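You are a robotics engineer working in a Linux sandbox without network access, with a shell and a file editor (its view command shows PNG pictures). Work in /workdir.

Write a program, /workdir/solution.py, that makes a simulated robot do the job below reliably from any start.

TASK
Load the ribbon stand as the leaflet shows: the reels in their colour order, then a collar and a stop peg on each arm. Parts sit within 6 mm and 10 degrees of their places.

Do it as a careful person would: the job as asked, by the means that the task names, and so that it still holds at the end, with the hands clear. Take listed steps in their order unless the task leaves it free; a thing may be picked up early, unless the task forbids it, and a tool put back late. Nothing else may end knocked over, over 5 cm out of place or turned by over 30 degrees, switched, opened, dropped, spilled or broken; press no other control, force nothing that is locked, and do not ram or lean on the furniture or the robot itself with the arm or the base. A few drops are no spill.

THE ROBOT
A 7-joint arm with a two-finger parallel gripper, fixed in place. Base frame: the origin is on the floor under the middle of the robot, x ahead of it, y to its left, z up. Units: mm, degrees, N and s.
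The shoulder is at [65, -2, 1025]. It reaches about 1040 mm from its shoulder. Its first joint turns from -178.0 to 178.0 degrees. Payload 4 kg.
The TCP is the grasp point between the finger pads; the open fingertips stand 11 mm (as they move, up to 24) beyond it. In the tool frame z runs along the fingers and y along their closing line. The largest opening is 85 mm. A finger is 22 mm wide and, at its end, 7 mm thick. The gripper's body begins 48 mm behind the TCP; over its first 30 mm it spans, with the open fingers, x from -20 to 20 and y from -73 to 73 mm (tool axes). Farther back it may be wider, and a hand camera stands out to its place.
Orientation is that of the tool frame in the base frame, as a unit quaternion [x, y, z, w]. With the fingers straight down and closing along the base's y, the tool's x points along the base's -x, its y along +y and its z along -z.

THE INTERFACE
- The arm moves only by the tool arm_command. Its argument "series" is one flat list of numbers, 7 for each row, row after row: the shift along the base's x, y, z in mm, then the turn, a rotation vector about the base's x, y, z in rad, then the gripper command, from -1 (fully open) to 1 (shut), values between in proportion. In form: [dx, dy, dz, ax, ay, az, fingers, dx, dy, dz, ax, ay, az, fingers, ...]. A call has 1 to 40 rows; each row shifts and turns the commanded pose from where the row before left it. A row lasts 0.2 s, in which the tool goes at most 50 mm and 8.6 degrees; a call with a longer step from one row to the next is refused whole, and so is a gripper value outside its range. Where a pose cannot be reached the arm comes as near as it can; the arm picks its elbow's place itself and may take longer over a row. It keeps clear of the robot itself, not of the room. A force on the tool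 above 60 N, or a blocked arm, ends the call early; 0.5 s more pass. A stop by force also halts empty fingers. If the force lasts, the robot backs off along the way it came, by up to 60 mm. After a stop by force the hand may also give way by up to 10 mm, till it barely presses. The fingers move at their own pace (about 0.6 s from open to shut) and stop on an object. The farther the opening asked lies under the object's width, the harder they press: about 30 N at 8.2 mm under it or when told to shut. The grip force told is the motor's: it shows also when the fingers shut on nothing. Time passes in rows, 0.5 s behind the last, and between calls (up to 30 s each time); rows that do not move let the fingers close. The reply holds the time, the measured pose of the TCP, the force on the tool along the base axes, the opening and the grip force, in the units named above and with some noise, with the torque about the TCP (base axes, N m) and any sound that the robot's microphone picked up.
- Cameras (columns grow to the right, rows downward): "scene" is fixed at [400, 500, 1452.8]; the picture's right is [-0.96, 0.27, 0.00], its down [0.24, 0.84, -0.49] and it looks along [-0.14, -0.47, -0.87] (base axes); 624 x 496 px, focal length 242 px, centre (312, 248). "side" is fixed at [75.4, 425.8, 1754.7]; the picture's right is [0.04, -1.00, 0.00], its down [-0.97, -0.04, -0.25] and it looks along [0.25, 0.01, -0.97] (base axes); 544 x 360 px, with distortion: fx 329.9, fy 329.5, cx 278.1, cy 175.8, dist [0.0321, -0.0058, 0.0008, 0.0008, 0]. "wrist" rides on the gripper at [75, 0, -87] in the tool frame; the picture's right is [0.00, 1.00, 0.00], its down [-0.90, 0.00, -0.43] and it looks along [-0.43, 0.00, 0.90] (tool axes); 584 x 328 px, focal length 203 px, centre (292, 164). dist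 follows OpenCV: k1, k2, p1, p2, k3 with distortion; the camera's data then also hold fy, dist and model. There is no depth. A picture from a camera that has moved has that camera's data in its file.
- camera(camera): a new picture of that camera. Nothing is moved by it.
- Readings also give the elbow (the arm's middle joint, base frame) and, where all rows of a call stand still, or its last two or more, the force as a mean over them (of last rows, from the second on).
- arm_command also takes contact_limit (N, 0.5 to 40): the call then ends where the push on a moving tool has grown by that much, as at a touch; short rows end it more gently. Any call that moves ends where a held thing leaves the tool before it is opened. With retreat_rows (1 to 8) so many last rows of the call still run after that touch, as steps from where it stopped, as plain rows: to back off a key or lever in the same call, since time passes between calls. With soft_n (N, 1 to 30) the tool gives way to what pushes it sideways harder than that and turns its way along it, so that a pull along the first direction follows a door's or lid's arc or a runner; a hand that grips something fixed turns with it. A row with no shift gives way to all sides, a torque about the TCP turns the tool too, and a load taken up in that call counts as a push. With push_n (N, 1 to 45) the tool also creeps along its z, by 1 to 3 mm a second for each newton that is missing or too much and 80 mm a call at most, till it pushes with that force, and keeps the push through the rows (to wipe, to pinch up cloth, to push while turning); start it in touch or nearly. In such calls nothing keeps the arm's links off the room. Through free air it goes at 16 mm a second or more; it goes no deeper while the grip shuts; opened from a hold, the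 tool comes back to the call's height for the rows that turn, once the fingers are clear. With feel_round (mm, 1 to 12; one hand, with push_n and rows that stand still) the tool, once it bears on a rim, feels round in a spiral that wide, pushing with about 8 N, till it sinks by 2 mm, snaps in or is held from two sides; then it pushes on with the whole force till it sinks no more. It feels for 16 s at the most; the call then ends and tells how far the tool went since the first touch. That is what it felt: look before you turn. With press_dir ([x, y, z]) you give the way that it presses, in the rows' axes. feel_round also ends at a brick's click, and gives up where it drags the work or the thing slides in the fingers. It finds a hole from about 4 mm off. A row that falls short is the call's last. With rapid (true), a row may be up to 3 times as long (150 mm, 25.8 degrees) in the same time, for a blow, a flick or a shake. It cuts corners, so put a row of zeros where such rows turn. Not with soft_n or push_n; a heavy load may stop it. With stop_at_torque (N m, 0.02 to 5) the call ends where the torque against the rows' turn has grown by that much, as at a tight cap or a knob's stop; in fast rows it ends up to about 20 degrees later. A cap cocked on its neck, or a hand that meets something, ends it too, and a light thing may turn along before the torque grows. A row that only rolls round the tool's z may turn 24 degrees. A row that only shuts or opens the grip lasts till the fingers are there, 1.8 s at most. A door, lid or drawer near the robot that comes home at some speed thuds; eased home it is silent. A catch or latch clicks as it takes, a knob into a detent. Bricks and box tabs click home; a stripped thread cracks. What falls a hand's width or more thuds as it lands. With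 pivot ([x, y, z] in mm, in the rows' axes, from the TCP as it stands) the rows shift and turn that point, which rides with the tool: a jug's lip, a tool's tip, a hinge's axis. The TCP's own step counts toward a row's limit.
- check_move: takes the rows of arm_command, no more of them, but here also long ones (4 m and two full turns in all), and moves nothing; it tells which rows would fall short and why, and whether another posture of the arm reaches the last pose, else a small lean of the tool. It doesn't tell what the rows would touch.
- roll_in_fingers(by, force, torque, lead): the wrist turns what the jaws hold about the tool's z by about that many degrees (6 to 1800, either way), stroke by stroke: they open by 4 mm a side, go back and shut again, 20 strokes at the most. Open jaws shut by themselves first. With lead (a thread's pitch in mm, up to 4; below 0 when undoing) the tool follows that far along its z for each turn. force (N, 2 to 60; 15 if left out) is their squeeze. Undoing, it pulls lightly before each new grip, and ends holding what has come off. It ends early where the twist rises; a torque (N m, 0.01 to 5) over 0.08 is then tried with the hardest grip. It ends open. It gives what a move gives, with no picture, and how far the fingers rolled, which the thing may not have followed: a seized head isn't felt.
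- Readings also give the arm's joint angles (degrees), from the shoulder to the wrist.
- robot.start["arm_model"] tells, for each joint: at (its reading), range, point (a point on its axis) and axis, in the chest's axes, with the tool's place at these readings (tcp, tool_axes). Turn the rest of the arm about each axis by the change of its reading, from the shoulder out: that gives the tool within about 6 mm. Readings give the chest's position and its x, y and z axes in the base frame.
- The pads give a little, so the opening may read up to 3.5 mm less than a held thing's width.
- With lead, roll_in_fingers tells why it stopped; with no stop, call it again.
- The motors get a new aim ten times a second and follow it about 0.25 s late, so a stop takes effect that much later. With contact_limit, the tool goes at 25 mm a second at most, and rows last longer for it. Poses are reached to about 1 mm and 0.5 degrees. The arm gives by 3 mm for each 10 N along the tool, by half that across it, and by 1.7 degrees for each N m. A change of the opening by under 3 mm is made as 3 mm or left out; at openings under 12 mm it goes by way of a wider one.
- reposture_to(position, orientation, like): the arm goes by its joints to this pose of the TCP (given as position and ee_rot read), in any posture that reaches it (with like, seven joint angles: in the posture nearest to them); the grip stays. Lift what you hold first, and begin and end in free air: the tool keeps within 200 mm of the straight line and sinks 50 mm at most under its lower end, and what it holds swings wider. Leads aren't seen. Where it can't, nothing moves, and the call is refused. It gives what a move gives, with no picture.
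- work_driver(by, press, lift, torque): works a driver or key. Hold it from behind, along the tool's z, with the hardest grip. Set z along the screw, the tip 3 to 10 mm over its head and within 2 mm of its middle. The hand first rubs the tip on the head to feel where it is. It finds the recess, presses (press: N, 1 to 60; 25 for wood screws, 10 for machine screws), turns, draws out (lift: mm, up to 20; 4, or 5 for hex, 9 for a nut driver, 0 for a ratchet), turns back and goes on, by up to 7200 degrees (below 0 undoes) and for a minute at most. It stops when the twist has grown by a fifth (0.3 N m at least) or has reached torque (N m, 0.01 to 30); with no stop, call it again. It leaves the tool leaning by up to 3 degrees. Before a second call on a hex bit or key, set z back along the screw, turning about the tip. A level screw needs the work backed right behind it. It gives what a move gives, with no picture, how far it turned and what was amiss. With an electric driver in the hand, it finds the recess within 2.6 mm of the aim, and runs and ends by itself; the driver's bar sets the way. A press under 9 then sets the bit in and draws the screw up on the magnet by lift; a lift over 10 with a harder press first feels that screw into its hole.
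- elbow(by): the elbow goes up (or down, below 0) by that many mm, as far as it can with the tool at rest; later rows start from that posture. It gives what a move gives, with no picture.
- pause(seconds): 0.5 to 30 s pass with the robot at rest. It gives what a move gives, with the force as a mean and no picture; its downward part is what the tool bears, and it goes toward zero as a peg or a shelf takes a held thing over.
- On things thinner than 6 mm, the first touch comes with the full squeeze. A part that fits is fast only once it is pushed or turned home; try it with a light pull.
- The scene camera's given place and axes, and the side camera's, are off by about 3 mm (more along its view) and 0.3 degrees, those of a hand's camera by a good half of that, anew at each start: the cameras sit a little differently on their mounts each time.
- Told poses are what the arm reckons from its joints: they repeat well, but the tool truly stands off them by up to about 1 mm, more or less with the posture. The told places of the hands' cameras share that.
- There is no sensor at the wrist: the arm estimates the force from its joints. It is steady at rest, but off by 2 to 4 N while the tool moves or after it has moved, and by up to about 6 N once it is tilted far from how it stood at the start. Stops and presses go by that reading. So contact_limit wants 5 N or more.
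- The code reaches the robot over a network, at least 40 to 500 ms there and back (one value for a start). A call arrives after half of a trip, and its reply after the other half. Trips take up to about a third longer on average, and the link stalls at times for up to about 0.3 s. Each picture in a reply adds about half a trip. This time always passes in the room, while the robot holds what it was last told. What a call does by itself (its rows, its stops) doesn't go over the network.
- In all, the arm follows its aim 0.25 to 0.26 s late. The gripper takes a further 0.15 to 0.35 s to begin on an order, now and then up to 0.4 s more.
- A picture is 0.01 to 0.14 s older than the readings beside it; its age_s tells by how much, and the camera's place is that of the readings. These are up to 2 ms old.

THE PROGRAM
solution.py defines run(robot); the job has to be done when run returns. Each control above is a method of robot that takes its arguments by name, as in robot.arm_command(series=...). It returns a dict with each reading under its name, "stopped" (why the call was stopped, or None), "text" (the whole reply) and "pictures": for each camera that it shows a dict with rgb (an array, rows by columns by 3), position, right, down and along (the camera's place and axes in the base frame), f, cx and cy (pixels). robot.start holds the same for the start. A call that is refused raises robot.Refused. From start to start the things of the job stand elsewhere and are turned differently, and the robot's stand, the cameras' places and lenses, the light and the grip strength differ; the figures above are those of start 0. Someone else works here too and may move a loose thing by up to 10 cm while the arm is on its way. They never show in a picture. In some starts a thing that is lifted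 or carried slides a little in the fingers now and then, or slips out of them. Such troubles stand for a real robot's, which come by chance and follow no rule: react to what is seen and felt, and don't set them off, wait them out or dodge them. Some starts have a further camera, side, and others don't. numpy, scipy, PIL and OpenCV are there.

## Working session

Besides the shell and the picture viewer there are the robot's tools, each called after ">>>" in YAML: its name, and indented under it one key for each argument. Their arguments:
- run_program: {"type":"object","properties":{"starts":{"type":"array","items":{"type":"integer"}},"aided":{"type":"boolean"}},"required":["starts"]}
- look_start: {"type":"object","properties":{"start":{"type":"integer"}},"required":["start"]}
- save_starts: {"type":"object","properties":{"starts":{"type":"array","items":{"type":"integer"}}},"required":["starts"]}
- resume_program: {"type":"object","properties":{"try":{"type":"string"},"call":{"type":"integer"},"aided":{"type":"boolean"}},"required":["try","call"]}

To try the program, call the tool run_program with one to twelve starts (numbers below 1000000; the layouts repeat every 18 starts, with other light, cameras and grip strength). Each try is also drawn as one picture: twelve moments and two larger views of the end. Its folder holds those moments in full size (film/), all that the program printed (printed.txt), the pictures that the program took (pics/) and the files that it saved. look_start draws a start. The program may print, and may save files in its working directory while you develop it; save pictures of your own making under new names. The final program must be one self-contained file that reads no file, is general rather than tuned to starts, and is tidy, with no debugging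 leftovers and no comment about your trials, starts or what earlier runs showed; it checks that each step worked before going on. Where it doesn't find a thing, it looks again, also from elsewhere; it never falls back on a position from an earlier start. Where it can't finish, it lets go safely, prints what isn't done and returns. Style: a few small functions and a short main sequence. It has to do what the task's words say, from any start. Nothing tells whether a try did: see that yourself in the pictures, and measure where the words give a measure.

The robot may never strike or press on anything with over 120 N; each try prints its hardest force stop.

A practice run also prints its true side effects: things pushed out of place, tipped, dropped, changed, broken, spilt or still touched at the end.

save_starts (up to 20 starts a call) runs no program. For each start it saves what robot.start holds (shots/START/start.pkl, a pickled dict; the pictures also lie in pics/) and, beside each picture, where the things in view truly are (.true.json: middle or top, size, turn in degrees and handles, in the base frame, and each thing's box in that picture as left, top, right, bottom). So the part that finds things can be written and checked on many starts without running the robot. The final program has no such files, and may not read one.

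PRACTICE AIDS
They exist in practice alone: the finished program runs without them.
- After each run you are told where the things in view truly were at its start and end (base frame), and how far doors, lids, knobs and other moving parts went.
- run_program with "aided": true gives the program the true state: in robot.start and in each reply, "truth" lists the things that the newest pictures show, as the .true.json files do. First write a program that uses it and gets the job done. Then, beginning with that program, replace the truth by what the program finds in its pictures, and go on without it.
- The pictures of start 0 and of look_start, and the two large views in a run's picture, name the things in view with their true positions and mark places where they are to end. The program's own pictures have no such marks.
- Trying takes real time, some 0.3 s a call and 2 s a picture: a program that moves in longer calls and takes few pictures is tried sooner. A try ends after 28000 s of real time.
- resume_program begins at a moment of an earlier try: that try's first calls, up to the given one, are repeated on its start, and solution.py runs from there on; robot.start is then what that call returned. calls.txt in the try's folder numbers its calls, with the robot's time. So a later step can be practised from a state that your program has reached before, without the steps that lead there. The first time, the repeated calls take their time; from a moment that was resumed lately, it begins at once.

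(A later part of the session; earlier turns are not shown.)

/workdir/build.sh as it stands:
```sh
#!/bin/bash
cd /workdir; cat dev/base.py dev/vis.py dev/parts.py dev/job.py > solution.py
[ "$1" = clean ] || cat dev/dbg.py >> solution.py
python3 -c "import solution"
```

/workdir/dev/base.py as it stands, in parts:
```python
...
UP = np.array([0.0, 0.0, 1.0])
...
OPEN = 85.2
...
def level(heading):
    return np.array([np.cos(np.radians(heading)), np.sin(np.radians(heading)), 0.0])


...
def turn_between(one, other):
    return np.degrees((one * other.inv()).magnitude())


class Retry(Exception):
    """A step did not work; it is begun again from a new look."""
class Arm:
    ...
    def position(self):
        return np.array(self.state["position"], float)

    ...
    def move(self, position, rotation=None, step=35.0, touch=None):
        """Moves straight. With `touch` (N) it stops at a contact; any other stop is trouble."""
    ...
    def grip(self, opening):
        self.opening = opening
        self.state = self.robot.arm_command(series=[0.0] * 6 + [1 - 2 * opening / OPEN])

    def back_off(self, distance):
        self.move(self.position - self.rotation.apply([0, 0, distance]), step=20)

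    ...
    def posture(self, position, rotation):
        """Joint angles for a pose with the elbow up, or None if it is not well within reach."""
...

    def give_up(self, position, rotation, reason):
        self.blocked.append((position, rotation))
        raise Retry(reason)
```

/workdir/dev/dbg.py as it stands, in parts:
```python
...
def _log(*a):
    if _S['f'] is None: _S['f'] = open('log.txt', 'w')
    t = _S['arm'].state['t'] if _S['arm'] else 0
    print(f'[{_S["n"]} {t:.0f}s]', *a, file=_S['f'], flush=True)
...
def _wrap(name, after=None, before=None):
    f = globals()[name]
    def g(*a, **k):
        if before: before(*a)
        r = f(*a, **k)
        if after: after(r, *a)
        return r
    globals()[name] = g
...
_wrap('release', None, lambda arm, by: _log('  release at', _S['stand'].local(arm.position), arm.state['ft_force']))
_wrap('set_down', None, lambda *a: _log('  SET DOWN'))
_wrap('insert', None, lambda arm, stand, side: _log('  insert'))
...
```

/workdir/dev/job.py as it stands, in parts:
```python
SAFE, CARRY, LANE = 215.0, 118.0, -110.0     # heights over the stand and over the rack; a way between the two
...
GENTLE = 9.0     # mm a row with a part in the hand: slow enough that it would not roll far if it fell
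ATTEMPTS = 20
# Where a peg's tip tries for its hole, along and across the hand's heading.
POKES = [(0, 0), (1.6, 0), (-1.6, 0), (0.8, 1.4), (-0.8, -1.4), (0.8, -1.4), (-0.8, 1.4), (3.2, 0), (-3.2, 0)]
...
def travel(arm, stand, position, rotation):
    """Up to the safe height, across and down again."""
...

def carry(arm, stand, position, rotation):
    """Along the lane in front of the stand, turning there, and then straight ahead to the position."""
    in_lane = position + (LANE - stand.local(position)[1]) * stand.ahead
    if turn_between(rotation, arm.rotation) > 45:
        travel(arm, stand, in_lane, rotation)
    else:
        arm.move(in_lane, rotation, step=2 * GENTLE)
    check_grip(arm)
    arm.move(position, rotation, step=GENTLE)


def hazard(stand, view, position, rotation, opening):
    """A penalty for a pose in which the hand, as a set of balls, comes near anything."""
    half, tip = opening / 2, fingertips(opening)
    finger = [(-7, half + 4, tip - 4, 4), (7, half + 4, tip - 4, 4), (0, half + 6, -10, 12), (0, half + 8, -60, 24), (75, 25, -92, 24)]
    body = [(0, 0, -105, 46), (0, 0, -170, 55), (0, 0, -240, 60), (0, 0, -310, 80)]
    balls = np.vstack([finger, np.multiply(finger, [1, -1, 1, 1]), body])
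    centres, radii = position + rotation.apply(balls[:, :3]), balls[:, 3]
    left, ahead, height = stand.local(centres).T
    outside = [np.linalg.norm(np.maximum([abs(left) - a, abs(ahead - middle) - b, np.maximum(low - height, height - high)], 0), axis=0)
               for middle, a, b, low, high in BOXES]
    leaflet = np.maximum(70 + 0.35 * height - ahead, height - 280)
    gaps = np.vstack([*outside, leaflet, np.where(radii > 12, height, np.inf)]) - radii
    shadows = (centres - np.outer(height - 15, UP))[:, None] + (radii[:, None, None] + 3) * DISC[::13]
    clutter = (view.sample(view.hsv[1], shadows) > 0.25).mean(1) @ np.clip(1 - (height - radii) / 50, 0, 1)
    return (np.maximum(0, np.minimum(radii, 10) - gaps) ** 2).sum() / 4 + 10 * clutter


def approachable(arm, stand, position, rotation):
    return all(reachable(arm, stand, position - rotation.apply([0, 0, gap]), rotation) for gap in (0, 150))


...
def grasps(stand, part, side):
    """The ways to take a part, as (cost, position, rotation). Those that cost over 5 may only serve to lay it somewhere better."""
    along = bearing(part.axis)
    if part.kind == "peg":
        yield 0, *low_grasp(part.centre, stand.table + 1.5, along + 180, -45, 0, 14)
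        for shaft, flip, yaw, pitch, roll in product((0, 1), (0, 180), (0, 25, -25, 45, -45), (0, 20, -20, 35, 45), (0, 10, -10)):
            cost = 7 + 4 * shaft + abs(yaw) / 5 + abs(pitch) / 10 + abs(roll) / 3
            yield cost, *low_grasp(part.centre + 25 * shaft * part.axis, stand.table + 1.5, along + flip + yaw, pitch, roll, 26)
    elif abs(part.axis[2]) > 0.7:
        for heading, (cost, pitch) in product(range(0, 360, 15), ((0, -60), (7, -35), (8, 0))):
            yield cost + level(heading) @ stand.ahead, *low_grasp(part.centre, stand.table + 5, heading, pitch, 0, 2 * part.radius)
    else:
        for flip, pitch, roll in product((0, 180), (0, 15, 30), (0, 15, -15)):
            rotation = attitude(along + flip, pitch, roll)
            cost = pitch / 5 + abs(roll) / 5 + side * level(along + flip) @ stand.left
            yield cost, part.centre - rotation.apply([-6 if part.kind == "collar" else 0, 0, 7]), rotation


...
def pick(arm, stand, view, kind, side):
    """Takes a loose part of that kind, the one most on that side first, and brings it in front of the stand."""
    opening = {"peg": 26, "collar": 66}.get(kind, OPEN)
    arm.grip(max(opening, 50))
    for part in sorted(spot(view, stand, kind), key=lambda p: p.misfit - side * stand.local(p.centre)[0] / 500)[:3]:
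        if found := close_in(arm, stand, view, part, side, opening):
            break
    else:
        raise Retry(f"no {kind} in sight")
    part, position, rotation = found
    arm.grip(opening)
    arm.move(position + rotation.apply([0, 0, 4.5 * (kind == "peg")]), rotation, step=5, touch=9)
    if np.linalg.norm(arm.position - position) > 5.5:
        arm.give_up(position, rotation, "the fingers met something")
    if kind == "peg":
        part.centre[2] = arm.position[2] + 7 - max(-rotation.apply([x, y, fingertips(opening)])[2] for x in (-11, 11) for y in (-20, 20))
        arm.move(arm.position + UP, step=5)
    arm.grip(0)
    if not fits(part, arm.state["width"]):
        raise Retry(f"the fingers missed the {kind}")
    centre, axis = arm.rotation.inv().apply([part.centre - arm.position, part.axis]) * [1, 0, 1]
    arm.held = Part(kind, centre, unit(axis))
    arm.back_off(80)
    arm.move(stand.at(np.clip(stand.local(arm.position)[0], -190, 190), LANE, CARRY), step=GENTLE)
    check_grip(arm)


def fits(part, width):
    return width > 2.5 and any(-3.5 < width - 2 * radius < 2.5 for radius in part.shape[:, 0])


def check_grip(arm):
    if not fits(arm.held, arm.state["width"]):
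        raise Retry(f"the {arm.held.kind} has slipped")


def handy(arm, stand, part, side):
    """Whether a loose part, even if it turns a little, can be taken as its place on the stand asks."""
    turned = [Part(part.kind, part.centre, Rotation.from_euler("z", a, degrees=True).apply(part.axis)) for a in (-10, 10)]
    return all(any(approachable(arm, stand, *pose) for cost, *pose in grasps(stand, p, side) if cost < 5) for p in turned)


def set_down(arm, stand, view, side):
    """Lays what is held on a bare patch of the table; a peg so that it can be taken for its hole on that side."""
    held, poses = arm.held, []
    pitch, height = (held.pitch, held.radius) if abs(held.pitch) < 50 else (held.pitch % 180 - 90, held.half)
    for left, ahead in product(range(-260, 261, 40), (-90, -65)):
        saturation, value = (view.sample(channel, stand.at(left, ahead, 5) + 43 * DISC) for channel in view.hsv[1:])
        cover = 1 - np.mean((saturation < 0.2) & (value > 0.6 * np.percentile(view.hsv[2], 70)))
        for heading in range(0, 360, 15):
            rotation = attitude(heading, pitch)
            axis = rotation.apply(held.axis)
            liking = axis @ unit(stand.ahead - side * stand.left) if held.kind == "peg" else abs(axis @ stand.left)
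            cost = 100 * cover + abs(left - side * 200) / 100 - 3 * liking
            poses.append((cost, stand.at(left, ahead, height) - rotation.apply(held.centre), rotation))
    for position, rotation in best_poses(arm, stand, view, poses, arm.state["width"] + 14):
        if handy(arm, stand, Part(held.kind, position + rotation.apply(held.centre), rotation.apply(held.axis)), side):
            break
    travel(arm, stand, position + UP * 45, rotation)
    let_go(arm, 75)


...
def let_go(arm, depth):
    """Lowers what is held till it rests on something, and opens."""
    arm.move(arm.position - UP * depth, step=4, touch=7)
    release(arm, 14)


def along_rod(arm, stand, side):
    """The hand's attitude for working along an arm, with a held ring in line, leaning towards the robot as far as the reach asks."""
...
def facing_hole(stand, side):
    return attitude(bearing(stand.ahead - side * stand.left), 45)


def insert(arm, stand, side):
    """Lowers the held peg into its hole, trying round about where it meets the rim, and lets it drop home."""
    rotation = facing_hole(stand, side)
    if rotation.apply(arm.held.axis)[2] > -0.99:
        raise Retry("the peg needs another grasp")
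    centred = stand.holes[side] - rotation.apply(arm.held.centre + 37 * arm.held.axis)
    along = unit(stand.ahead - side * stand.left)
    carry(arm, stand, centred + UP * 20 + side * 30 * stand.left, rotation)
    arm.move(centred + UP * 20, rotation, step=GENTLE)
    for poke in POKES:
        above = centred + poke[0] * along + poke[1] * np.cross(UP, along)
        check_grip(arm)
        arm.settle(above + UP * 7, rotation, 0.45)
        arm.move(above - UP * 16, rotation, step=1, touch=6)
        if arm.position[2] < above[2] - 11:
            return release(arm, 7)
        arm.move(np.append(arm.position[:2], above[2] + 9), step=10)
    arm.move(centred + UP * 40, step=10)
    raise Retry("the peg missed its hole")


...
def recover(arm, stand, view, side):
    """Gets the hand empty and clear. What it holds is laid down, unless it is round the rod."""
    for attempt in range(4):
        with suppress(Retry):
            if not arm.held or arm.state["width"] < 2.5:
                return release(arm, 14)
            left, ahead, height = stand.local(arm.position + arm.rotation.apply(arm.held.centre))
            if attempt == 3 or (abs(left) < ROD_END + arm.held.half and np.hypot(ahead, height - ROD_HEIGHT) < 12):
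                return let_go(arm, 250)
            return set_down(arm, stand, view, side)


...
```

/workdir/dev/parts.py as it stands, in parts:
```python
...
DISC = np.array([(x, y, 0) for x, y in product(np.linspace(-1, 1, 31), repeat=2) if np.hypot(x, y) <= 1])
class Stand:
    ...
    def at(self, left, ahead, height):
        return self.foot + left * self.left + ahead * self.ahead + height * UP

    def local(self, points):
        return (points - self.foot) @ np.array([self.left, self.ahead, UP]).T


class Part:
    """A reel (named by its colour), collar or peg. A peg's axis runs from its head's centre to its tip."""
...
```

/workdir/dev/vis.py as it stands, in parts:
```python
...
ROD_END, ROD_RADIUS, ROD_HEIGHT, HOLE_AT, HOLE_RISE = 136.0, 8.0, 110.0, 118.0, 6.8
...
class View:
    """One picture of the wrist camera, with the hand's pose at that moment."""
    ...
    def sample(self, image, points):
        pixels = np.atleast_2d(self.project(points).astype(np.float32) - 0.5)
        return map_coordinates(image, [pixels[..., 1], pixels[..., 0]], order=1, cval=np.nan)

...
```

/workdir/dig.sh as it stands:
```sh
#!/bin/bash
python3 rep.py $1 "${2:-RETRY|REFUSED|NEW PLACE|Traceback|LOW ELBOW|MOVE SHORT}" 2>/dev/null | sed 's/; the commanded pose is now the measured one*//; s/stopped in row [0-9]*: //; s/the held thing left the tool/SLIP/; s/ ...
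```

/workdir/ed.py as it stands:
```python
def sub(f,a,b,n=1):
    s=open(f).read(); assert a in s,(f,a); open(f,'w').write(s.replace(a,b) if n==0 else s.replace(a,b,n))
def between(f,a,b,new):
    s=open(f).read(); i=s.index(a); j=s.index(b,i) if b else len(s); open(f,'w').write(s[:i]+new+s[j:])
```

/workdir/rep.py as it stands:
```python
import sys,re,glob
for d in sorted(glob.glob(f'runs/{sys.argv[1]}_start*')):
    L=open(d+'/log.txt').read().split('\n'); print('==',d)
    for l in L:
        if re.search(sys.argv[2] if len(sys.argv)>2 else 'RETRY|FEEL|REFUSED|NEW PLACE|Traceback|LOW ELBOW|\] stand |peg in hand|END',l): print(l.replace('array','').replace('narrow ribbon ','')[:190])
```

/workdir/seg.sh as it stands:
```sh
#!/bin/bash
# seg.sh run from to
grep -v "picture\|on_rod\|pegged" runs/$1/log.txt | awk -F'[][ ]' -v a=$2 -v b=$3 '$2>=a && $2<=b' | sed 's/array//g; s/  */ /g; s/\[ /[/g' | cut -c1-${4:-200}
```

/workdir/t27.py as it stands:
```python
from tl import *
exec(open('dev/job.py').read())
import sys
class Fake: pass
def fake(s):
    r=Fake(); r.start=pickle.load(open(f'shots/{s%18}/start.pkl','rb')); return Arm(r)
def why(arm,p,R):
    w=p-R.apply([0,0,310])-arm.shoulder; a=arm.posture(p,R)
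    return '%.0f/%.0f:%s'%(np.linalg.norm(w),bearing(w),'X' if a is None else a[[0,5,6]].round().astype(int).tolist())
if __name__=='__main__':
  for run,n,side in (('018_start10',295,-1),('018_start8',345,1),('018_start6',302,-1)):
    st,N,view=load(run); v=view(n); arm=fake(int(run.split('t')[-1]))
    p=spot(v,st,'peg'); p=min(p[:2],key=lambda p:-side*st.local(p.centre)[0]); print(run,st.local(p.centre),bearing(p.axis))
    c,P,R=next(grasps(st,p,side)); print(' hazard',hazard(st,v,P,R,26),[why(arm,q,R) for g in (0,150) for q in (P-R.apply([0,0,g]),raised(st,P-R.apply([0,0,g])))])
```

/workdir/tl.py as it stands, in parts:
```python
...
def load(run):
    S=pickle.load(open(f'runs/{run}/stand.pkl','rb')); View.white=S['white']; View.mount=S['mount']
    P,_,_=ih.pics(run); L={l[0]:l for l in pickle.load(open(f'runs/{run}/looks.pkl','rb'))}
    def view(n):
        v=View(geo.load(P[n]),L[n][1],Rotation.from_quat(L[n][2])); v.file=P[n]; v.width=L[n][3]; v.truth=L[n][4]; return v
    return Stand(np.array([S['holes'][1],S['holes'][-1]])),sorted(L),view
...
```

```bash
cd /workdir && cat > t28.py <<'E'
from t27 import *
st,N,view=load('019_start27'); v=view(260); arm=fake(27)
for ahead in (-90,-65):
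    o=[]
    for left in range(-260,261,40):
        s,val=(v.sample(c,st.at(left,ahead,5)+43*DISC) for c in v.hsv[1:])
        o.append('%3.0f'%(100-100*np.mean((s<0.2)&(val>0.6*np.percentile(v.hsv[2],70)))))
    print(*o)
for left in (-260,-220,-180,-140,-100,100,140,180,220):
    print(left,''.join('%4s'%('%.0f'%hazard(st,v,*next(grasps(st,Part('peg',st.at(left,-90,7),level(a)),-1))[1:],26) if approachable(arm,st,*next(grasps(st,Part('peg',st.at(left,-90,7),level(a)),-1))[1:]) else '.') for a in range(-60,151,15)))
E
python3 t28.py
```

```text
  0   0   0   0   0   2  10  10   2   1   5   1   0   0
  0   0   0   0   0  13  40  39  13   3   6   3   0   0
-260  239   0   0   1   .   .   .   1   1   1   0   0   .   .   .
-220  416   2   0   1   .   .   .   1   1   1   1   1   .   .   .
-180  569   2   0   1   .   .   .   .   1   1   1   1   0   .   .
-140    .   7   0   1   1   .   .   .   1   1   1   1   0   .   .
-100    .   4   0   0   1   .   .   .   1   1   1   1   0   .   .
100    .   .   0   1   1   1   .   .   .   .   1   0   0   5   .
140    .   .   .   1   1   1   .   .   .   .   1   1   0   8 854
180    .   .   .   1   1   1   1   .   .   .   1   1   0   3 578
220    .   .   .   1   1   1   1   .   .   .   1   1   0   3 423
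```

View /workdir/runs/019_start27/pics/304_wrist.png

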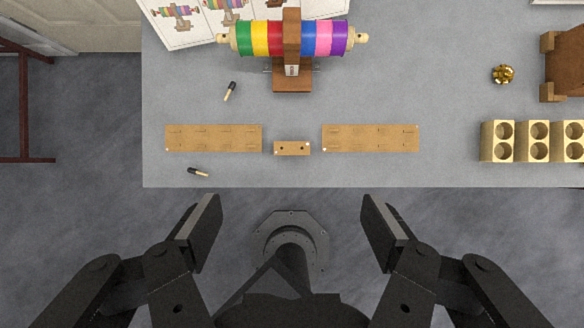

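```bash
cd /workdir && cp -r dev dev_019 && python3 - <<'E'
from ed import *
B='dev/base.py'; J='dev/job.py'; D='dev/dbg.py'
sub(B,'''    def give_up(''','''    def turn(self, position, rotation, step):
        """Goes straight, with the wrist rolling the way that is free."""
        like, origin, start = self.posture(position, rotation), self.position, self.rotation
        roll = UP * (0 if like is None else np.radians(self.state["joint angles"][6] - like[6]))
        rest = (rotation * (start * Rotation.from_rotvec(roll)).inv()).as_rotvec()
        for share in np.linspace(0, 1, int(abs(roll[2]) + np.linalg.norm(rest)) + 2)[1:]:
            self.move(origin + share * (position - origin), Rotation.from_rotvec(share * rest) * start * Rotation.from_rotvec(share * roll), step)

    def give_up(''')
between(J,'def carry(','def hazard','''def carry(arm, stand, position, rotation):
    """Into the lane in front of the stand, along it while the hand turns, and out of it to the position."""
    def in_lane(point):
        left, _, height = stand.local(point)
        return stand.at(np.clip(left, -200, 200), LANE, max(height, CARRY))

    arm.move(in_lane(arm.position), step=GENTLE)
    arm.turn(in_lane(position), rotation, 2 * GENTLE)
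    if turn_between(arm.rotation, rotation) > 5:
        travel(arm, stand, in_lane(position), rotation)
    arm.move(position, rotation, step=GENTLE)


''')
sub(J,'''            yield cost + level(heading) @ stand.ahead, *low''','''            cost += side * level(heading) @ stand.left + 30 * max(0, level(heading) @ stand.ahead)
            yield cost, *low''')
between(J,'''    arm.back_off(80)
''','def fits','''    left, ahead, height = stand.local(arm.position)
    if abs(left) < ROD_END + 50 and abs(ahead) < 80:
        arm.back_off(80)
    else:
        arm.move(arm.position + UP * (CARRY - height), step=2 * GENTLE)
    check_grip(arm)


''')
sub(J,'''the one most on that side first, and brings it in front of the stand."""''','''the one most on that side first, and lifts it."""''')
between(J,'def handy','def set_down','''def handy(arm, stand, view, part, side):
    """Whether a loose part, even if it turns a little, can be taken as its place on the stand asks."""
    turned = [Part(part.kind, part.centre, Rotation.from_euler("z", a, degrees=True).apply(part.axis)) for a in (-10, 10)]
    return all(any(cost + hazard(stand, view, *pose, OPENINGS.get(part.kind, OPEN)) < 5 and approachable(arm, stand, *pose)
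                   for cost, *pose in grasps(stand, p, side) if cost < 5) for p in turned)


''')
sub(J,'handy(arm, stand, Part(','handy(arm, stand, view, Part(')
sub(J,'''    opening = {"peg": 26, "collar": 66}.get(kind, OPEN)''','''    opening = OPENINGS.get(kind, OPEN)''')
sub(J,'ATTEMPTS = 20\n','OPENINGS = {"peg": 26, "collar": 66}\nATTEMPTS = 20\n')
sub(J,'''    travel(arm, stand, position + UP * 45, rotation)
    let_go(arm, 75)''','''    carry(arm, stand, position + UP * 70, rotation)
    arm.move(position + UP * 35, step=GENTLE)
    let_go(arm, 50)''')
sub(J,'''    """Lowers what is held till it rests on something, and opens."""
    arm.move(arm.position - UP * depth, step=4, touch=7)''','''    """Lowers what is held till it rests on something, and opens. It feels twice, as one touch may be a false alarm."""
    for _ in range(2):
        arm.move(arm.position - UP * depth, step=4, touch=7)''')
sub(J,'let_go(arm, 250)','let_go(arm, 120)')
sub(J,'''    carry(arm, stand, centred + UP * 20 + side * 30 * stand.left, rotation)
    arm.move(centred + UP * 20, rotation, step=GENTLE)
''','''    carry(arm, stand, centred + UP * 20, rotation)
''')
sub(D,"_wrap('set_down',","_wrap('travel', None, lambda arm, *a: arm.held and _log('  TRAVEL HOLDING', arm.state['joint angles']))\n_wrap('set_down',")
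E
./build.sh; sed -i 's/MOVE SHORT}/MOVE SHORT|HOLDING}/' dig.sh; sed -n '/^def set_down/,/^def release/p' dev/job.py
```

```text
def set_down(arm, stand, view, side):
    """Lays what is held on a bare patch of the table; a peg so that it can be taken for its hole on that side."""
    held, poses = arm.held, []
    pitch, height = (held.pitch, held.radius) if abs(held.pitch) < 50 else (held.pitch % 180 - 90, held.half)
    for left, ahead in product(range(-260, 261, 40), (-90, -65)):
        saturation, value = (view.sample(channel, stand.at(left, ahead, 5) + 43 * DISC) for channel in view.hsv[1:])
        cover = 1 - np.mean((saturation < 0.2) & (value > 0.6 * np.percentile(view.hsv[2], 70)))
        for heading in range(0, 360, 15):
            rotation = attitude(heading, pitch)
            axis = rotation.apply(held.axis)
            liking = axis @ unit(stand.ahead - side * stand.left) if held.kind == "peg" else abs(axis @ stand.left)
            cost = 100 * cover + abs(left - side * 200) / 100 - 3 * liking
            poses.append((cost, stand.at(left, ahead, height) - rotation.apply(held.centre), rotation))
    for position, rotation in best_poses(arm, stand, view, poses, arm.state["width"] + 14):
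        if handy(arm, stand, view, Part(held.kind, position + rotation.apply(held.centre), rotation.apply(held.axis)), side):
            break
    carry(arm, stand, position + UP * 70, rotation)
    arm.move(position + UP * 35, step=GENTLE)
    let_go(arm, 50)


def release(arm, by):
```

```bash
cd /workdir && cat > dev/fault.py <<'E'


# ---------------------------------------------------------------- practice only: deliberate drops
_F = dict(rng=None, count={})
def _faulty(name):
    f = globals()[name]
    def g(arm, stand, side, *a):
        if _F['rng'] is None: _F['rng'] = np.random.default_rng(int(abs(View.mount).sum() * 1e4))
        rng, key = _F['rng'], (arm.held.kind, side)
        if key not in _F['count']:
            _F['count'][key] = 1
            if name == 'thread' and abs(arm.held.pitch) < 5 and rng.random() < 0.7:
                r = along_rod(arm, stand, side)
                p = stand.at(side * 194, rng.uniform(LANE, 0), CARRY) if rng.random() < 0.5 else stand.at(rng.uniform(-200, 200), LANE, CARRY)
                carry(arm, stand, p, r)
                if rng.random() < 0.6: arm.move(p, r * Rotation.from_euler('y', 55, degrees=True))
                _log('RETRY-DROP', arm.held.kind, stand.local(arm.position)); arm.grip(OPEN); raise Retry('dropped')
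        if name == 'insert' and facing_hole(stand, side).apply(arm.held.axis)[2] < -0.99 and _F['count'][key] < 3:
            _F['count'][key] += 1
            r = facing_hole(stand, side); p = stand.holes[side] - r.apply(arm.held.centre + 37 * arm.held.axis) + UP * 20 + stand.ahead * min(rng.uniform(-110, 60), rng.uniform(-4, 4))
            carry(arm, stand, p, r); _log('RETRY-DROP peg', stand.local(arm.position)); arm.grip(30); raise Retry('dropped')
        return f(arm, stand, side, *a)
    globals()[name] = g
_faulty('thread'); _faulty('insert')
E
cat > build.sh <<'E'
#!/bin/bash
cd /workdir; cat dev/base.py dev/vis.py dev/parts.py dev/job.py > solution.py
[ "$1" = clean ] || cat dev/dbg.py >> solution.py
[ "$1" = fault ] && cat dev/fault.py >> solution.py
python3 -c "import solution"
E
./build.sh fault; sed -i 's/RETRY|REFUSED/RETRY(?! dropped)|REFUSED/' dig.sh
```

```text
(no output)
```

>>> run_program:
  starts: [0,6,10,17]
  aided: true

```text
start 0: the program ran to its end; ended at 1520 s after 857 calls; force stops 0; side effects: none; picture: runs/020_start0/film.png
truly, at the start (base frame, mm): narrow ribbon reel middle [226.0, 499.0, 763.0], turned 130.0 degrees; narrow ribbon reel middle [443.0, 283.0, 763.0], turned 130.0 degrees; narrow ribbon reel middle [267.0, 458.0, 763.0], turned 130.0 degrees; narrow ribbon reel middle [484.0, 242.0, 763.0], turned 130.0 degrees; narrow ribbon reel middle [185.0, 540.0, 763.0], turned 130.0 degrees; narrow ribbon reel middle [402.0, 324.0, 763.0], turned 130.0 degrees; wooden collar middle [144.0, 581.0, 754.0], turned -49.0 degrees; stop peg middle [219.0, 417.0, 737.0], turned 17.0 degrees; wooden collar middle [525.0, 201.0, 754.0], turned -49.0 degrees; stop peg middle [582.0, 234.0, 737.0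], turned 8.0 degrees
truly, at the end (base frame, mm): narrow ribbon reel middle [431.0, 527.0, 838.0], turned -135.0 degrees; narrow ribbon reel middle [413.0, 546.0, 838.0], turned 45.0 degrees; narrow ribbon reel middle [395.0, 564.0, 838.0], turned 45.0 degrees; narrow ribbon reel middle [471.0, 488.0, 838.0], turned 45.0 degrees; narrow ribbon reel middle [489.0, 469.0, 838.0], turned -135.0 degrees; narrow ribbon reel middle [508.0, 451.0, 838.0], turned 45.0 degrees; wooden collar middle [380.0, 578.0, 838.0], turned 45.0 degrees; stop peg middle [367.0, 591.0, 844.0], turned 148.0 degrees; wooden collar middle [522.0, 437.0, 838.0], turned -135.0 degrees; stop peg middle [534.0, 424.0, 844.0], turned -169.0 degrees
truly, parts that move: light switch rocker turns from -7 (shut) to 7 (open) degrees: 7 at the start, 7 to 7 on the way, 7 at the end

start 6: the program ran to its end; ended at 1856 s after 806 calls; force stops 0; side effects: none; picture: runs/020_start6/film.png
truly, at the start (base frame, mm): narrow ribbon reel middle [191.0, 393.0, 763.0], turned 130.0 degrees; narrow ribbon reel middle [407.0, 177.0, 763.0], turned 130.0 degrees; narrow ribbon reel middle [232.0, 352.0, 763.0], turned 130.0 degrees; narrow ribbon reel middle [448.0, 136.0, 763.0], turned 130.0 degrees; narrow ribbon reel middle [150.0, 434.0, 763.0], turned 130.0 degrees; narrow ribbon reel middle [366.0, 218.0, 763.0], turned 130.0 degrees; wooden collar middle [109.0, 475.0, 754.0], turned -49.0 degrees; stop peg middle [355.0, 290.0, 737.0], turned -32.0 degrees; wooden collar middle [489.0, 95.0, 754.0], turned -49.0 degrees; stop peg middle [304.0, 461.0, 737.0], turned 134.0 degrees
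truly, at the end (base frame, mm): narrow ribbon reel middle [361.0, 456.0, 838.0], turned -136.0 degrees; narrow ribbon reel middle [407.0, 177.0, 763.0], turned 126.0 degrees; narrow ribbon reel middle [232.0, 352.0, 763.0], turned 130.0 degrees; narrow ribbon reel middle [470.0, 347.0, 838.0], turned -135.0 degrees; narrow ribbon reel middle [554.0, 172.0, 743.0], turned -40.0 degrees; narrow ribbon reel middle [366.0, 218.0, 763.0], turned 151.0 degrees; wooden collar middle [109.0, 475.0, 754.0], turned -49.0 degrees; stop peg middle [259.0, 336.0, 737.0], turned 150.0 degrees; wooden collar middle [489.0, 95.0, 754.0], turned -49.0 degrees; stop peg middle [304.0, 461.0, 737.0], turned 134.0 degrees; waxed holder block middle [617.0, -47.0, 746.0], turned 43.0 degrees; stick-on rosette middle [745.0, 45.0, 740.0], turned -45.0 degrees; waxed holder block middle [672.0, -102.0, 746.0], turned 45.0 degrees; waxed holder block middle [726.0, -156.0, 746.0], turned 47.0 degrees; leaflet middle [619.0, 550.0, 863.0], turned -39.0 degrees
truly, parts that move: light switch rocker turns from -7 (shut) to 7 (open) degrees: 7 at the start, 7 to 7 on the way, 7 at the end
Stopped: no pink in sight
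Not done: pink on the right arm
Not done: yellow on the left arm
Not done: purple on the right arm
Not done: green on the left arm
Not done: collar on the right arm
Not done: collar on the left arm
Not done: rings on the right arm
Not done: rings on the left arm
Not done: peg on the right arm
Not done: peg on the left arm

start 10: the program ran to its end; ended at 1626 s after 698 calls; force stops 0; side effects: none; picture: runs/020_start10/film.png
truly, at the start (base frame, mm): narrow ribbon reel middle [297.0, 570.0, 763.0], turned 130.0 degrees; narrow ribbon reel middle [513.0, 354.0, 763.0], turned 130.0 degrees; narrow ribbon reel middle [338.0, 529.0, 763.0], turned 130.0 degrees; narrow ribbon reel middle [554.0, 313.0, 763.0], turned 130.0 degrees; narrow ribbon reel middle [256.0, 611.0, 763.0], turned 130.0 degrees; narrow ribbon reel middle [472.0, 395.0, 763.0], turned 130.0 degrees; wooden collar middle [215.0, 652.0, 754.0], turned -49.0 degrees; stop peg middle [509.0, 263.0, 737.0], turned 79.0 degrees; wooden collar middle [595.0, 272.0, 754.0], turned -49.0 degrees; stop peg middle [628.0, 401.0, 737.0], turned 85.0 degrees
truly, at the end (base frame, mm): narrow ribbon reel middle [502.0, 598.0, 838.0], turned 44.0 degrees; narrow ribbon reel middle [513.0, 354.0, 763.0], turned 130.0 degrees; narrow ribbon reel middle [338.0, 529.0, 763.0], turned 130.0 degrees; narrow ribbon reel middle [577.0, 524.0, 838.0], turned -135.0 degrees; narrow ribbon reel middle [596.0, 419.0, 743.0], turned -51.0 degrees; narrow ribbon reel middle [472.0, 395.0, 763.0], turned 130.0 degrees; wooden collar middle [215.0, 652.0, 754.0], turned -49.0 degrees; stop peg middle [509.0, 263.0, 737.0], turned 79.0 degrees; wooden collar middle [595.0, 272.0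, 754.0], turned -49.0 degrees; stop peg middle [711.0, 274.0, 737.0], turned -17.0 degrees; waxed holder block middle [723.0, 129.0, 746.0], turned 43.0 degrees; stick-on rosette middle [851.0, 221.0, 740.0], turned -45.0 degrees; leaflet middle [619.0, 805.0, 863.0], turned -55.0 degrees; waxed holder block middle [778.0, 75.0, 746.0], turned 45.0 degrees
truly, parts that move: light switch rocker turns from -7 (shut) to 7 (open) degrees: 7 at the start, 7 to 7 on the way, 7 at the end
Stopped: no pink in sight
Not done: pink on the right arm
Not done: yellow on the left arm
Not done: purple on the right arm
Not done: green on the left arm
Not done: collar on the right arm
Not done: collar on the left arm
Not done: rings on the right arm
Not done: rings on the left arm
Not done: peg on the right arm
Not done: peg on the left arm

start 17: the program ran to its end; ended at 2601 s after 1226 calls; force stops 0; side effects: none; picture: runs/020_start17/film.png
truly, at the start (base frame, mm): narrow ribbon reel middle [262.0, 464.0, 763.0], turned 130.0 degrees; narrow ribbon reel middle [478.0, 247.0, 763.0], turned 130.0 degrees; narrow ribbon reel middle [303.0, 423.0, 763.0], turned 130.0 degrees; narrow ribbon reel middle [519.0, 206.0, 763.0], turned 130.0 degrees; narrow ribbon reel middle [221.0, 505.0, 763.0], turned 130.0 degrees; narrow ribbon reel middle [437.0, 288.0, 763.0], turned 130.0 degrees; wooden collar middle [180.0, 546.0, 754.0], turned -49.0 degrees; stop peg middle [404.0, 393.0, 737.0], turned 33.0 degrees; wooden collar middle [560.0, 165.0, 754.0], turned -49.0 degrees; stop peg middle [420.0, 229.0, 737.0], turned -45.0 degrees
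truly, at the end (base frame, mm): narrow ribbon reel middle [414.0, 572.0, 743.0], turned -122.0 degrees; narrow ribbon reel middle [423.0, 584.0, 769.0], turned -80.0 degrees; narrow ribbon reel middle [257.0, 611.0, 743.0], turned 51.0 degrees; narrow ribbon reel middle [506.0, 453.0, 838.0], turned 45.0 degrees; narrow ribbon reel middle [1121.0, 391.0, 759.0], turned 5.0 degrees; narrow ribbon reel middle [542.0, 417.0, 838.0], turned -133.0 degrees; wooden collar middle [150.0, 575.0, 739.0], turned -52.0 degrees; stop peg middle [382.0, 350.0, 737.0], turned 75.0 degrees; wooden collar middle [560.0, 165.0, 754.0], turned -49.0 degrees; stop peg middle [420.0, 229.0, 737.0], turned -45.0 degrees; leaflet middle [623.0, 615.0, 863.0], turned -26.0 degrees
truly, parts that move: light switch rocker turns from -7 (shut) to 7 (open) degrees: 7 at the start, 7 to 7 on the way, 7 at the end
Stopped: the green needs another grasp
Not done: green on the left arm
Not done: collar on the right arm
Not done: collar on the left arm
Not done: rings on the right arm
Not done: rings on the left arm
Not done: peg on the right arm
Not done: peg on the left arm
```

```bash
cd /workdir; ./dig.sh 020 | awk '{k=$3$4$5$6; if (k==p && $3=="RETRY") {n++; next}; if(n) print "   ... x" n; n=0; p=k; print}'
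```

```text
== runs/020_start0
[59 87s] RETRY-DROP blue [-194.7 -33.7 118.2]
[119 195s] RETRY-DROP red [190.3 -109.2 117.9]
[132 217s] NEW PLACE reel [148.4 -110.6 14.1] 153.0 175
[141 231s] RETRY the fingers met something at [155.2 -136.9 66.4] w 85.2
[157 254s] RETRY the red needs another grasp at [147.5 -112.1 112. ] w 59.1
[170 276s] NEW PLACE reel [220.6 -64. 12.1] -146.0 180
[170 276s] NEW PLACE reel [207. -162.3 33.1] -158.0 95
[218 364s] RETRY-DROP pink [149.4 -109.9 117.1]
[231 389s] NEW PLACE reel [146.3 -18. 28.1] 37.0 90
[272 461s] RETRY-DROP yellow [194.4 -95.8 118.8]
[284 481s] NEW PLACE reel [126.5 -66.1 12.1] 172.0 180
[290 492s] NEW PLACE reel [105.9 -164.4 32.1] -37.0 87
[299 511s] MOVE SHORT [13.9 -14.2 -0.8] [108.1, 77.8, 59.6, 140.3, -175.7, 86.6, 38.5]
[300 511s] MOVE SHORT [30.9 -31.3 -1.4] [108.1, 77.8, 59.6, 140.3, -175.7, 86.6, 38.5]
[301 512s] MOVE SHORT [47.4 -47.9 -1.7] [108.1, 77.7, 59.6, 140.3, -175.7, 86.6, 38.5]
[302 514s] MOVE SHORT [48.6 -48.8 -0.9] [108.7, 70.9, 79.9, 130.7, -133.4, 81.0, 56.4]
[302 514s] TRAVEL HOLDING [108.7, 70.9, 79.9, 130.7, -133.4, 81.0, 56.4]
[304 516s] REFUSED reposture_to it found no way there; nothing moved
[304 516s] RETRY it found no way there; nothing moved at [130.6 -110.1 214.5] w 57.6
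[319 542s] NEW PLACE reel [221.3 -64.7 28.1] 29.0 90
[319 542s] NEW PLACE reel [142. -196.2 18.1] -8.0 12
[378 643s] RETRY the fingers missed the green at [140. -197.2 26.1] w 62.0
   ... x1
[412 699s] RETRY the green needs another grasp at [141.7 -201.7 118.2] w 58.4
[469 803s] RETRY-DROP collar [44.4 -110.4 118. ]
[483 828s] NEW PLACE wooden collar [94.6 -175.7 13.1] -138.0 170
[493 848s] RETRY the fingers missed the collar at [-152.7 -160.8 28.7] w 0.0
[510 881s] RETRY the collar needs another grasp at [92.6 -178.7 118.5] w 42.0
[522 908s] NEW PLACE wooden collar [-220. -61.6 6.1] -155.0 180
[555 965s] MOVE SHORT [-5.9 5.5 -1.3] [5.2, 55.2, -38.8, 67.8, -4.5, 60.2, -67.2]
[573 995s] RETRY-DROP collar [194. -73.6 117.5]
[585 1015s] NEW PLACE wooden collar [188. -66.8 19.1] 46.0 90
[647 1132s] RETRY-DROP peg [-130.1 -11.6 181. ]
[684 1204s] RETRY the peg needs another grasp at [88.1 -237.5 116.6] w 14.0
[700 1237s] NEW PLACE stop peg [86.2 -83.7 6.1] -90.0 90
[719 1272s] RETRY-DROP peg [130.8 -18. 179.2]
[734 1301s] NEW PLACE stop peg [189.5 -1.8 6.1] -158.0 90
[747 1320s] RETRY the peg needs another grasp at [183.1 -23.3 103. ] w 13.7
[761 1347s] NEW PLACE stop peg [-191.7 -57.4 6.1] -105.0 90
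[780 1381s] RETRY-DROP peg [130.9 -17. 179.1]
[795 1414s] NEW PLACE stop peg [74.9 -10.2 6.1] -74.0 90
[808 1434s] RETRY the peg needs another grasp at [110.1 -75.4 81.5] w 14.0
[820 1458s] NEW PLACE stop peg [-109. -86.4 6.1] -120.0 90
== runs/020_start10
[58 92s] RETRY-DROP blue [-193.3 -30.7 118.3]
[72 117s] NEW PLACE reel [-146.2 -32.2 11.7] -56.0 0
[72 117s] NEW PLACE stop peg [-349. -81.3 5.7] -17.0 90
[140 250s] RETRY-DROP pink [-194.6 -50.9 118. ]
[154 276s] NEW PLACE reel [-165.2 -59.8 11.7] -51.0 0
[176 326s] REFUSED reposture_to it found no way there; nothing moved
[176 326s] RETRY it found no way there; nothing moved at [-65.3 -158.9 215.5] w 85.2
[194 357s] REFUSED reposture_to it found no way there; nothing moved
[194 357s] RETRY it found no way there; nothing moved at [-168.1 -107.1 214.1] w 85.2
[227 439s] RETRY no pink in sight at [-181.1 -66.1 187.6] w 85.2
   ... x3
[329 690s] RETRY out of reach at [-180.2 -65.9 248. ] w 85.2
[330 691s] MOVE SHORT [-0.5 -0.5 -28.8] [36.6, 65.5, 1.5, 1.8, -1.5, 112.3, -92.8]
[362 776s] RETRY no pink in sight at [-180.7 -65.3 187.7] w 85.2
   ... x6
[564 1274s] RETRY out of reach at [-180.6 -64.4 247. ] w 85.2
[565 1275s] MOVE SHORT [0.3 -0.4 -33. ] [36.5, 65.7, 1.8, 2.5, -1.8, 111.4, -96.0]
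[597 1361s] RETRY no pink in sight at [-179.8 -68.1 188.7] w 85.2
   ... x3
== runs/020_start17
[88 159s] RETRY-DROP red [194.6 -39.7 118.2]
[101 184s] NEW PLACE reel [152.3 -46.9 12.3] 144.0 180
[110 204s] RETRY the fingers met something at [188.9 -64.8 46.2] w 85.2
[115 213s] NEW PLACE reel [207.1 -166.2 33.3] 170.0 93
[126 232s] RETRY the red needs another grasp at [177.5 -87.9 92.6] w 58.4
[138 258s] NEW PLACE reel [258.4 -63.5 12.3] 114.0 180
[175 333s] NEW PLACE reel [101.8 -164.5 34.3] -44.0 75
[187 361s] RETRY the pink needs another grasp at [256.5 -174.8 116.5] w 59.6
[200 392s] NEW PLACE reel [-227.4 -65.8 12.3] -52.0 0
[218 428s] RETRY the fingers met something at [-177. -76.2 51.5] w 85.2
[238 461s] RETRY the pink needs another grasp at [-225.3 -64.6 117.8] w 57.6
[252 489s] NEW PLACE reel [177.8 -63.8 12.3] 98.0 0
[278 575s] RETRY no pink in sight at [59.7 -133.2 98.8] w 85.2
   ... x2
[357 779s] RETRY the pink needs another grasp at [214.5 -97.7 91.8] w 58.4
[375 814s] NEW PLACE reel [-221.7 -65.8 12.3] -157.0 0
[390 837s] RETRY the pink needs another grasp at [-220.7 -64.1 117.2] w 57.6
[403 869s] NEW PLACE reel [218.8 -63.7 12.3] 173.0 0
[431 957s] RETRY no pink in sight at [202.5 -65.9 187.1] w 85.2
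   ... x3
[576 1277s] RETRY-DROP yellow [193.6 -48.5 118.4]
[590 1303s] NEW PLACE reel [178.5 -54.6 12.3] 133.0 180
[601 1322s] RETRY the yellow needs another grasp at [179.5 -54.4 102.6] w 57.6
[656 1434s] RETRY-DROP purple [17.9 -110.6 117.3]
[668 1460s] NEW PLACE reel [1.9 -100.4 12.3] -145.0 180
[668 1460s] NEW PLACE stop peg [-14.2 -160.6 6.3] 75.0 90
[679 1484s] RETRY the purple needs another grasp at [4.9 -102.5 118.1] w 58.0
[735 1588s] RETRY-DROP green [194.5 -97.1 117. ]
[747 1609s] NEW PLACE reel [253.5 -58.6 12.3] -99.0 0
[756 1627s] RETRY the fingers met something at [245.5 -56.6 28.5] w 85.2
[762 1641s] NEW PLACE reel [121.6 34.3 38.3] -80.0 0
[773 1665s] RETRY the green needs another grasp at [253.6 -59.9 117.5] w 58.4
   ... x4
[891 1908s] NEW PLACE reel [-142.5 -64.1 12.3] 111.0 0
[902 1931s] RETRY the green needs another grasp at [-153.5 -110.9 92.1] w 58.4
   ... x1
[944 2016s] NEW PLACE reel [137.5 -64.6 12.3] 36.0 0
[955 2039s] RETRY the green needs another grasp at [151.9 -111. 91.5] w 58.4
   ... x10
== runs/020_start6
[60 92s] RETRY-DROP blue [-194.1 -36.8 118.3]
[74 118s] NEW PLACE reel [-160.7 -50.3 11.8] -55.0 0
[118 203s] RETRY-DROP red [-166.6 -110.1 117.9]
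[131 227s] NEW PLACE reel [-229.3 -73.7 11.8] 177.0 180
[179 317s] RETRY-DROP pink [-91.8 -110.9 118.5]
[193 343s] NEW PLACE reel [-62.4 -108.8 13.8] -40.0 4
[193 343s] NEW PLACE stop peg [64.3 -156. 5.8] 150.0 90
[204 362s] RETRY the pink needs another grasp at [-63.3 -109.5 117.9] w 58.4
[217 388s] NEW PLACE reel [-221.5 -64.5 11.8] 5.0 0
[232 410s] RETRY the pink needs another grasp at [-221.4 -66.2 118.3] w 58.9
[244 438s] NEW PLACE reel [-179.8 -63.8 11.8] -25.0 0
[273 516s] RETRY no pink in sight at [-195.6 -70.6 187.2] w 85.1
[298 563s] RETRY the pink needs another grasp at [-179.7 -64.8 103.1] w 58.0
[310 585s] NEW PLACE reel [-260.4 -63.9 11.8] -40.0 0
[339 661s] RETRY no pink in sight at [-380.4 -134.3 99. ] w 84.9
```

```bash
cd /workdir && ./seg.sh 020_start10 150 228 150 | grep  "spot\|close_in\|RETRY" | head -24; echo; ./seg.sh 020_start17 740 765 170; echo;  ./seg.sh 020_start0 286 304 170 | grep "close_in\|picked\|SHORT" | head -4
```

```text
[155 278s] spot pink eye 473 [-164.8 -57.8 13. ] ax 0/1 m1.35 err [0.4 2. 1.3]
[158 288s] spot pink eye 210 [-152.6 -72.8 31. ] ax 23/0 m0.85 err [12.6 -12.9 19.3]
[162 298s] spot pink eye 269 [-163. -60.7 13. ] ax 0/1 m1.48 err [2.2 -0.9 1.3]
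[166 308s] spot pink eye 210 [-148.1 -66.5 31. ] ax 161/0 m0.82 err [17.1 -6.7 19.3]
[170 316s] spot pink eye 269 [-164.3 -59.2 13. ] ax 0/1 m1.54 err [0.9 0.7 1.3]
[174 324s] spot pink eye 210 [-153. -73.9 31. ] ax 25/0 m0.85 err [12.2 -14.1 19.3]
[176 326s] RETRY it found no way there; nothing moved at [-65.3 -158.9 215.5] w 85.2
[181 335s] spot pink eye 473 [-150.8 -65.1 31. ] ax -23/0 m1.26 err [14.4 -5.3 19.3]
[184 339s] spot pink eye 269 [-164.8 -59.8 13. ] ax 0/1 m1.46 err [0.4 0. 1.3]
[188 348s] spot pink eye 210 [-150.7 -70. 31. ] ax 161/0 m0.86 err [14.6 -10.2 19.3]
[192 356s] spot pink eye 269 [-164.3 -59.2 13. ] ax 0/1 m1.44 err [0.9 0.7 1.3]
[194 357s] RETRY it found no way there; nothing moved at [-168.1 -107.1 214.1] w 85.2
[199 364s] spot pink eye 473 [-164.5 -59.6 13. ] ax 0/1 m1.34 err [0.7 0.2 1.3]
[202 373s] spot pink eye 211 [-180.7 -65.2 31. ] ax 122/0 m0.77 err [-15.5 -5.4 19.3]
[207 386s] spot pink eye 277 [-164.1 -59.1 13. ] ax 0/1 m1.54 err [1.1 0.7 1.3]
[212 399s] spot pink eye 211 [-181. -65.6 31. ] ax 116/0 m0.75 err [-15.7 -5.7 19.3]
[217 412s] spot pink eye 279 [-163.9 -58.4 13. ] ax 0/1 m1.63 err [1.4 1.4 1.3]
[222 425s] spot pink eye 210 [-181.1 -65.7 31. ] ax 110/0 m0.82 err [-15.9 -5.8 19.3]
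[227 439s] spot pink eye 277 [-164.7 -59.8 13. ] ax 0/1 m1.54 err [0.5 0.1 1.3]
[227 439s] close_in None
[227 439s] RETRY no pink in sight at [-181.1 -66.1 187.6] w 85.2

[741 1600s] guarded: short by [-0.4 -0.5 0. ]
[742 1600s] arm_command STOP stopped in row 6: touch [-0.5, 1.9, -0.4] w 85.2
[742 1602s] guarded: short by [-0.1 0.2 39.1]
[742 1602s] release at [181.1 -64.6 10.4] [-0.5, 1.9, -0.4]
[744 1604s] OVERLOOK 1
[747 1609s] NEW PLACE narrow ribbon reel [253.5 -58.6 12.3] -99.0 0
[748 1611s] spot green eye 471 [253. -58.2 13. ] ax 0/1 m0.29 err [-0.4 0.4 0.7]
[751 1619s] spot green eye 209 [255. -59.6 13. ] ax 0/1 m0.33 err [1.5 -1. 0.7]
[753 1621s] spot green eye 166 [255.4 -59.7 13. ] ax 0/1 m0.32 err [1.9 -1.1 0.7]
[754 1622s] close_in (([245.1, -62.5, 23.8]), ([-60., 0., -120.]))
[756 1627s] guarded: short by [0.3 5.9 4.7]
[756 1627s] RETRY the fingers met something at [245.5 -56.6 28.5] w 85.2
[756 1627s] release at [245.5 -56.6 28.5] [1.0, 0.6, -0.4]
[758 1630s] OVERLOOK 2
[762 1641s] NEW PLACE narrow ribbon reel [121.6 34.3 38.3] -80.0 0
[763 1643s] spot green eye 471 [255.1 -58.7 13. ] ax 0/1 m0.18 err [1.6 -0.1 0.7]

[291 493s] close_in (([118.2, -70.7, 23.8]), ([-75., 0., -120.]))
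[295 501s] picked yellow [-4.6 0. 15.8] [0.9 0. -0.5] w 57.6
[299 511s] MOVE SHORT [13.9 -14.2 -0.8] [108.1, 77.8, 59.6, 140.3, -175.7, 86.6, 38.5]
[300 511s] MOVE SHORT [30.9 -31.3 -1.4] [108.1, 77.8, 59.6, 140.3, -175.7, 86.6, 38.5]
```

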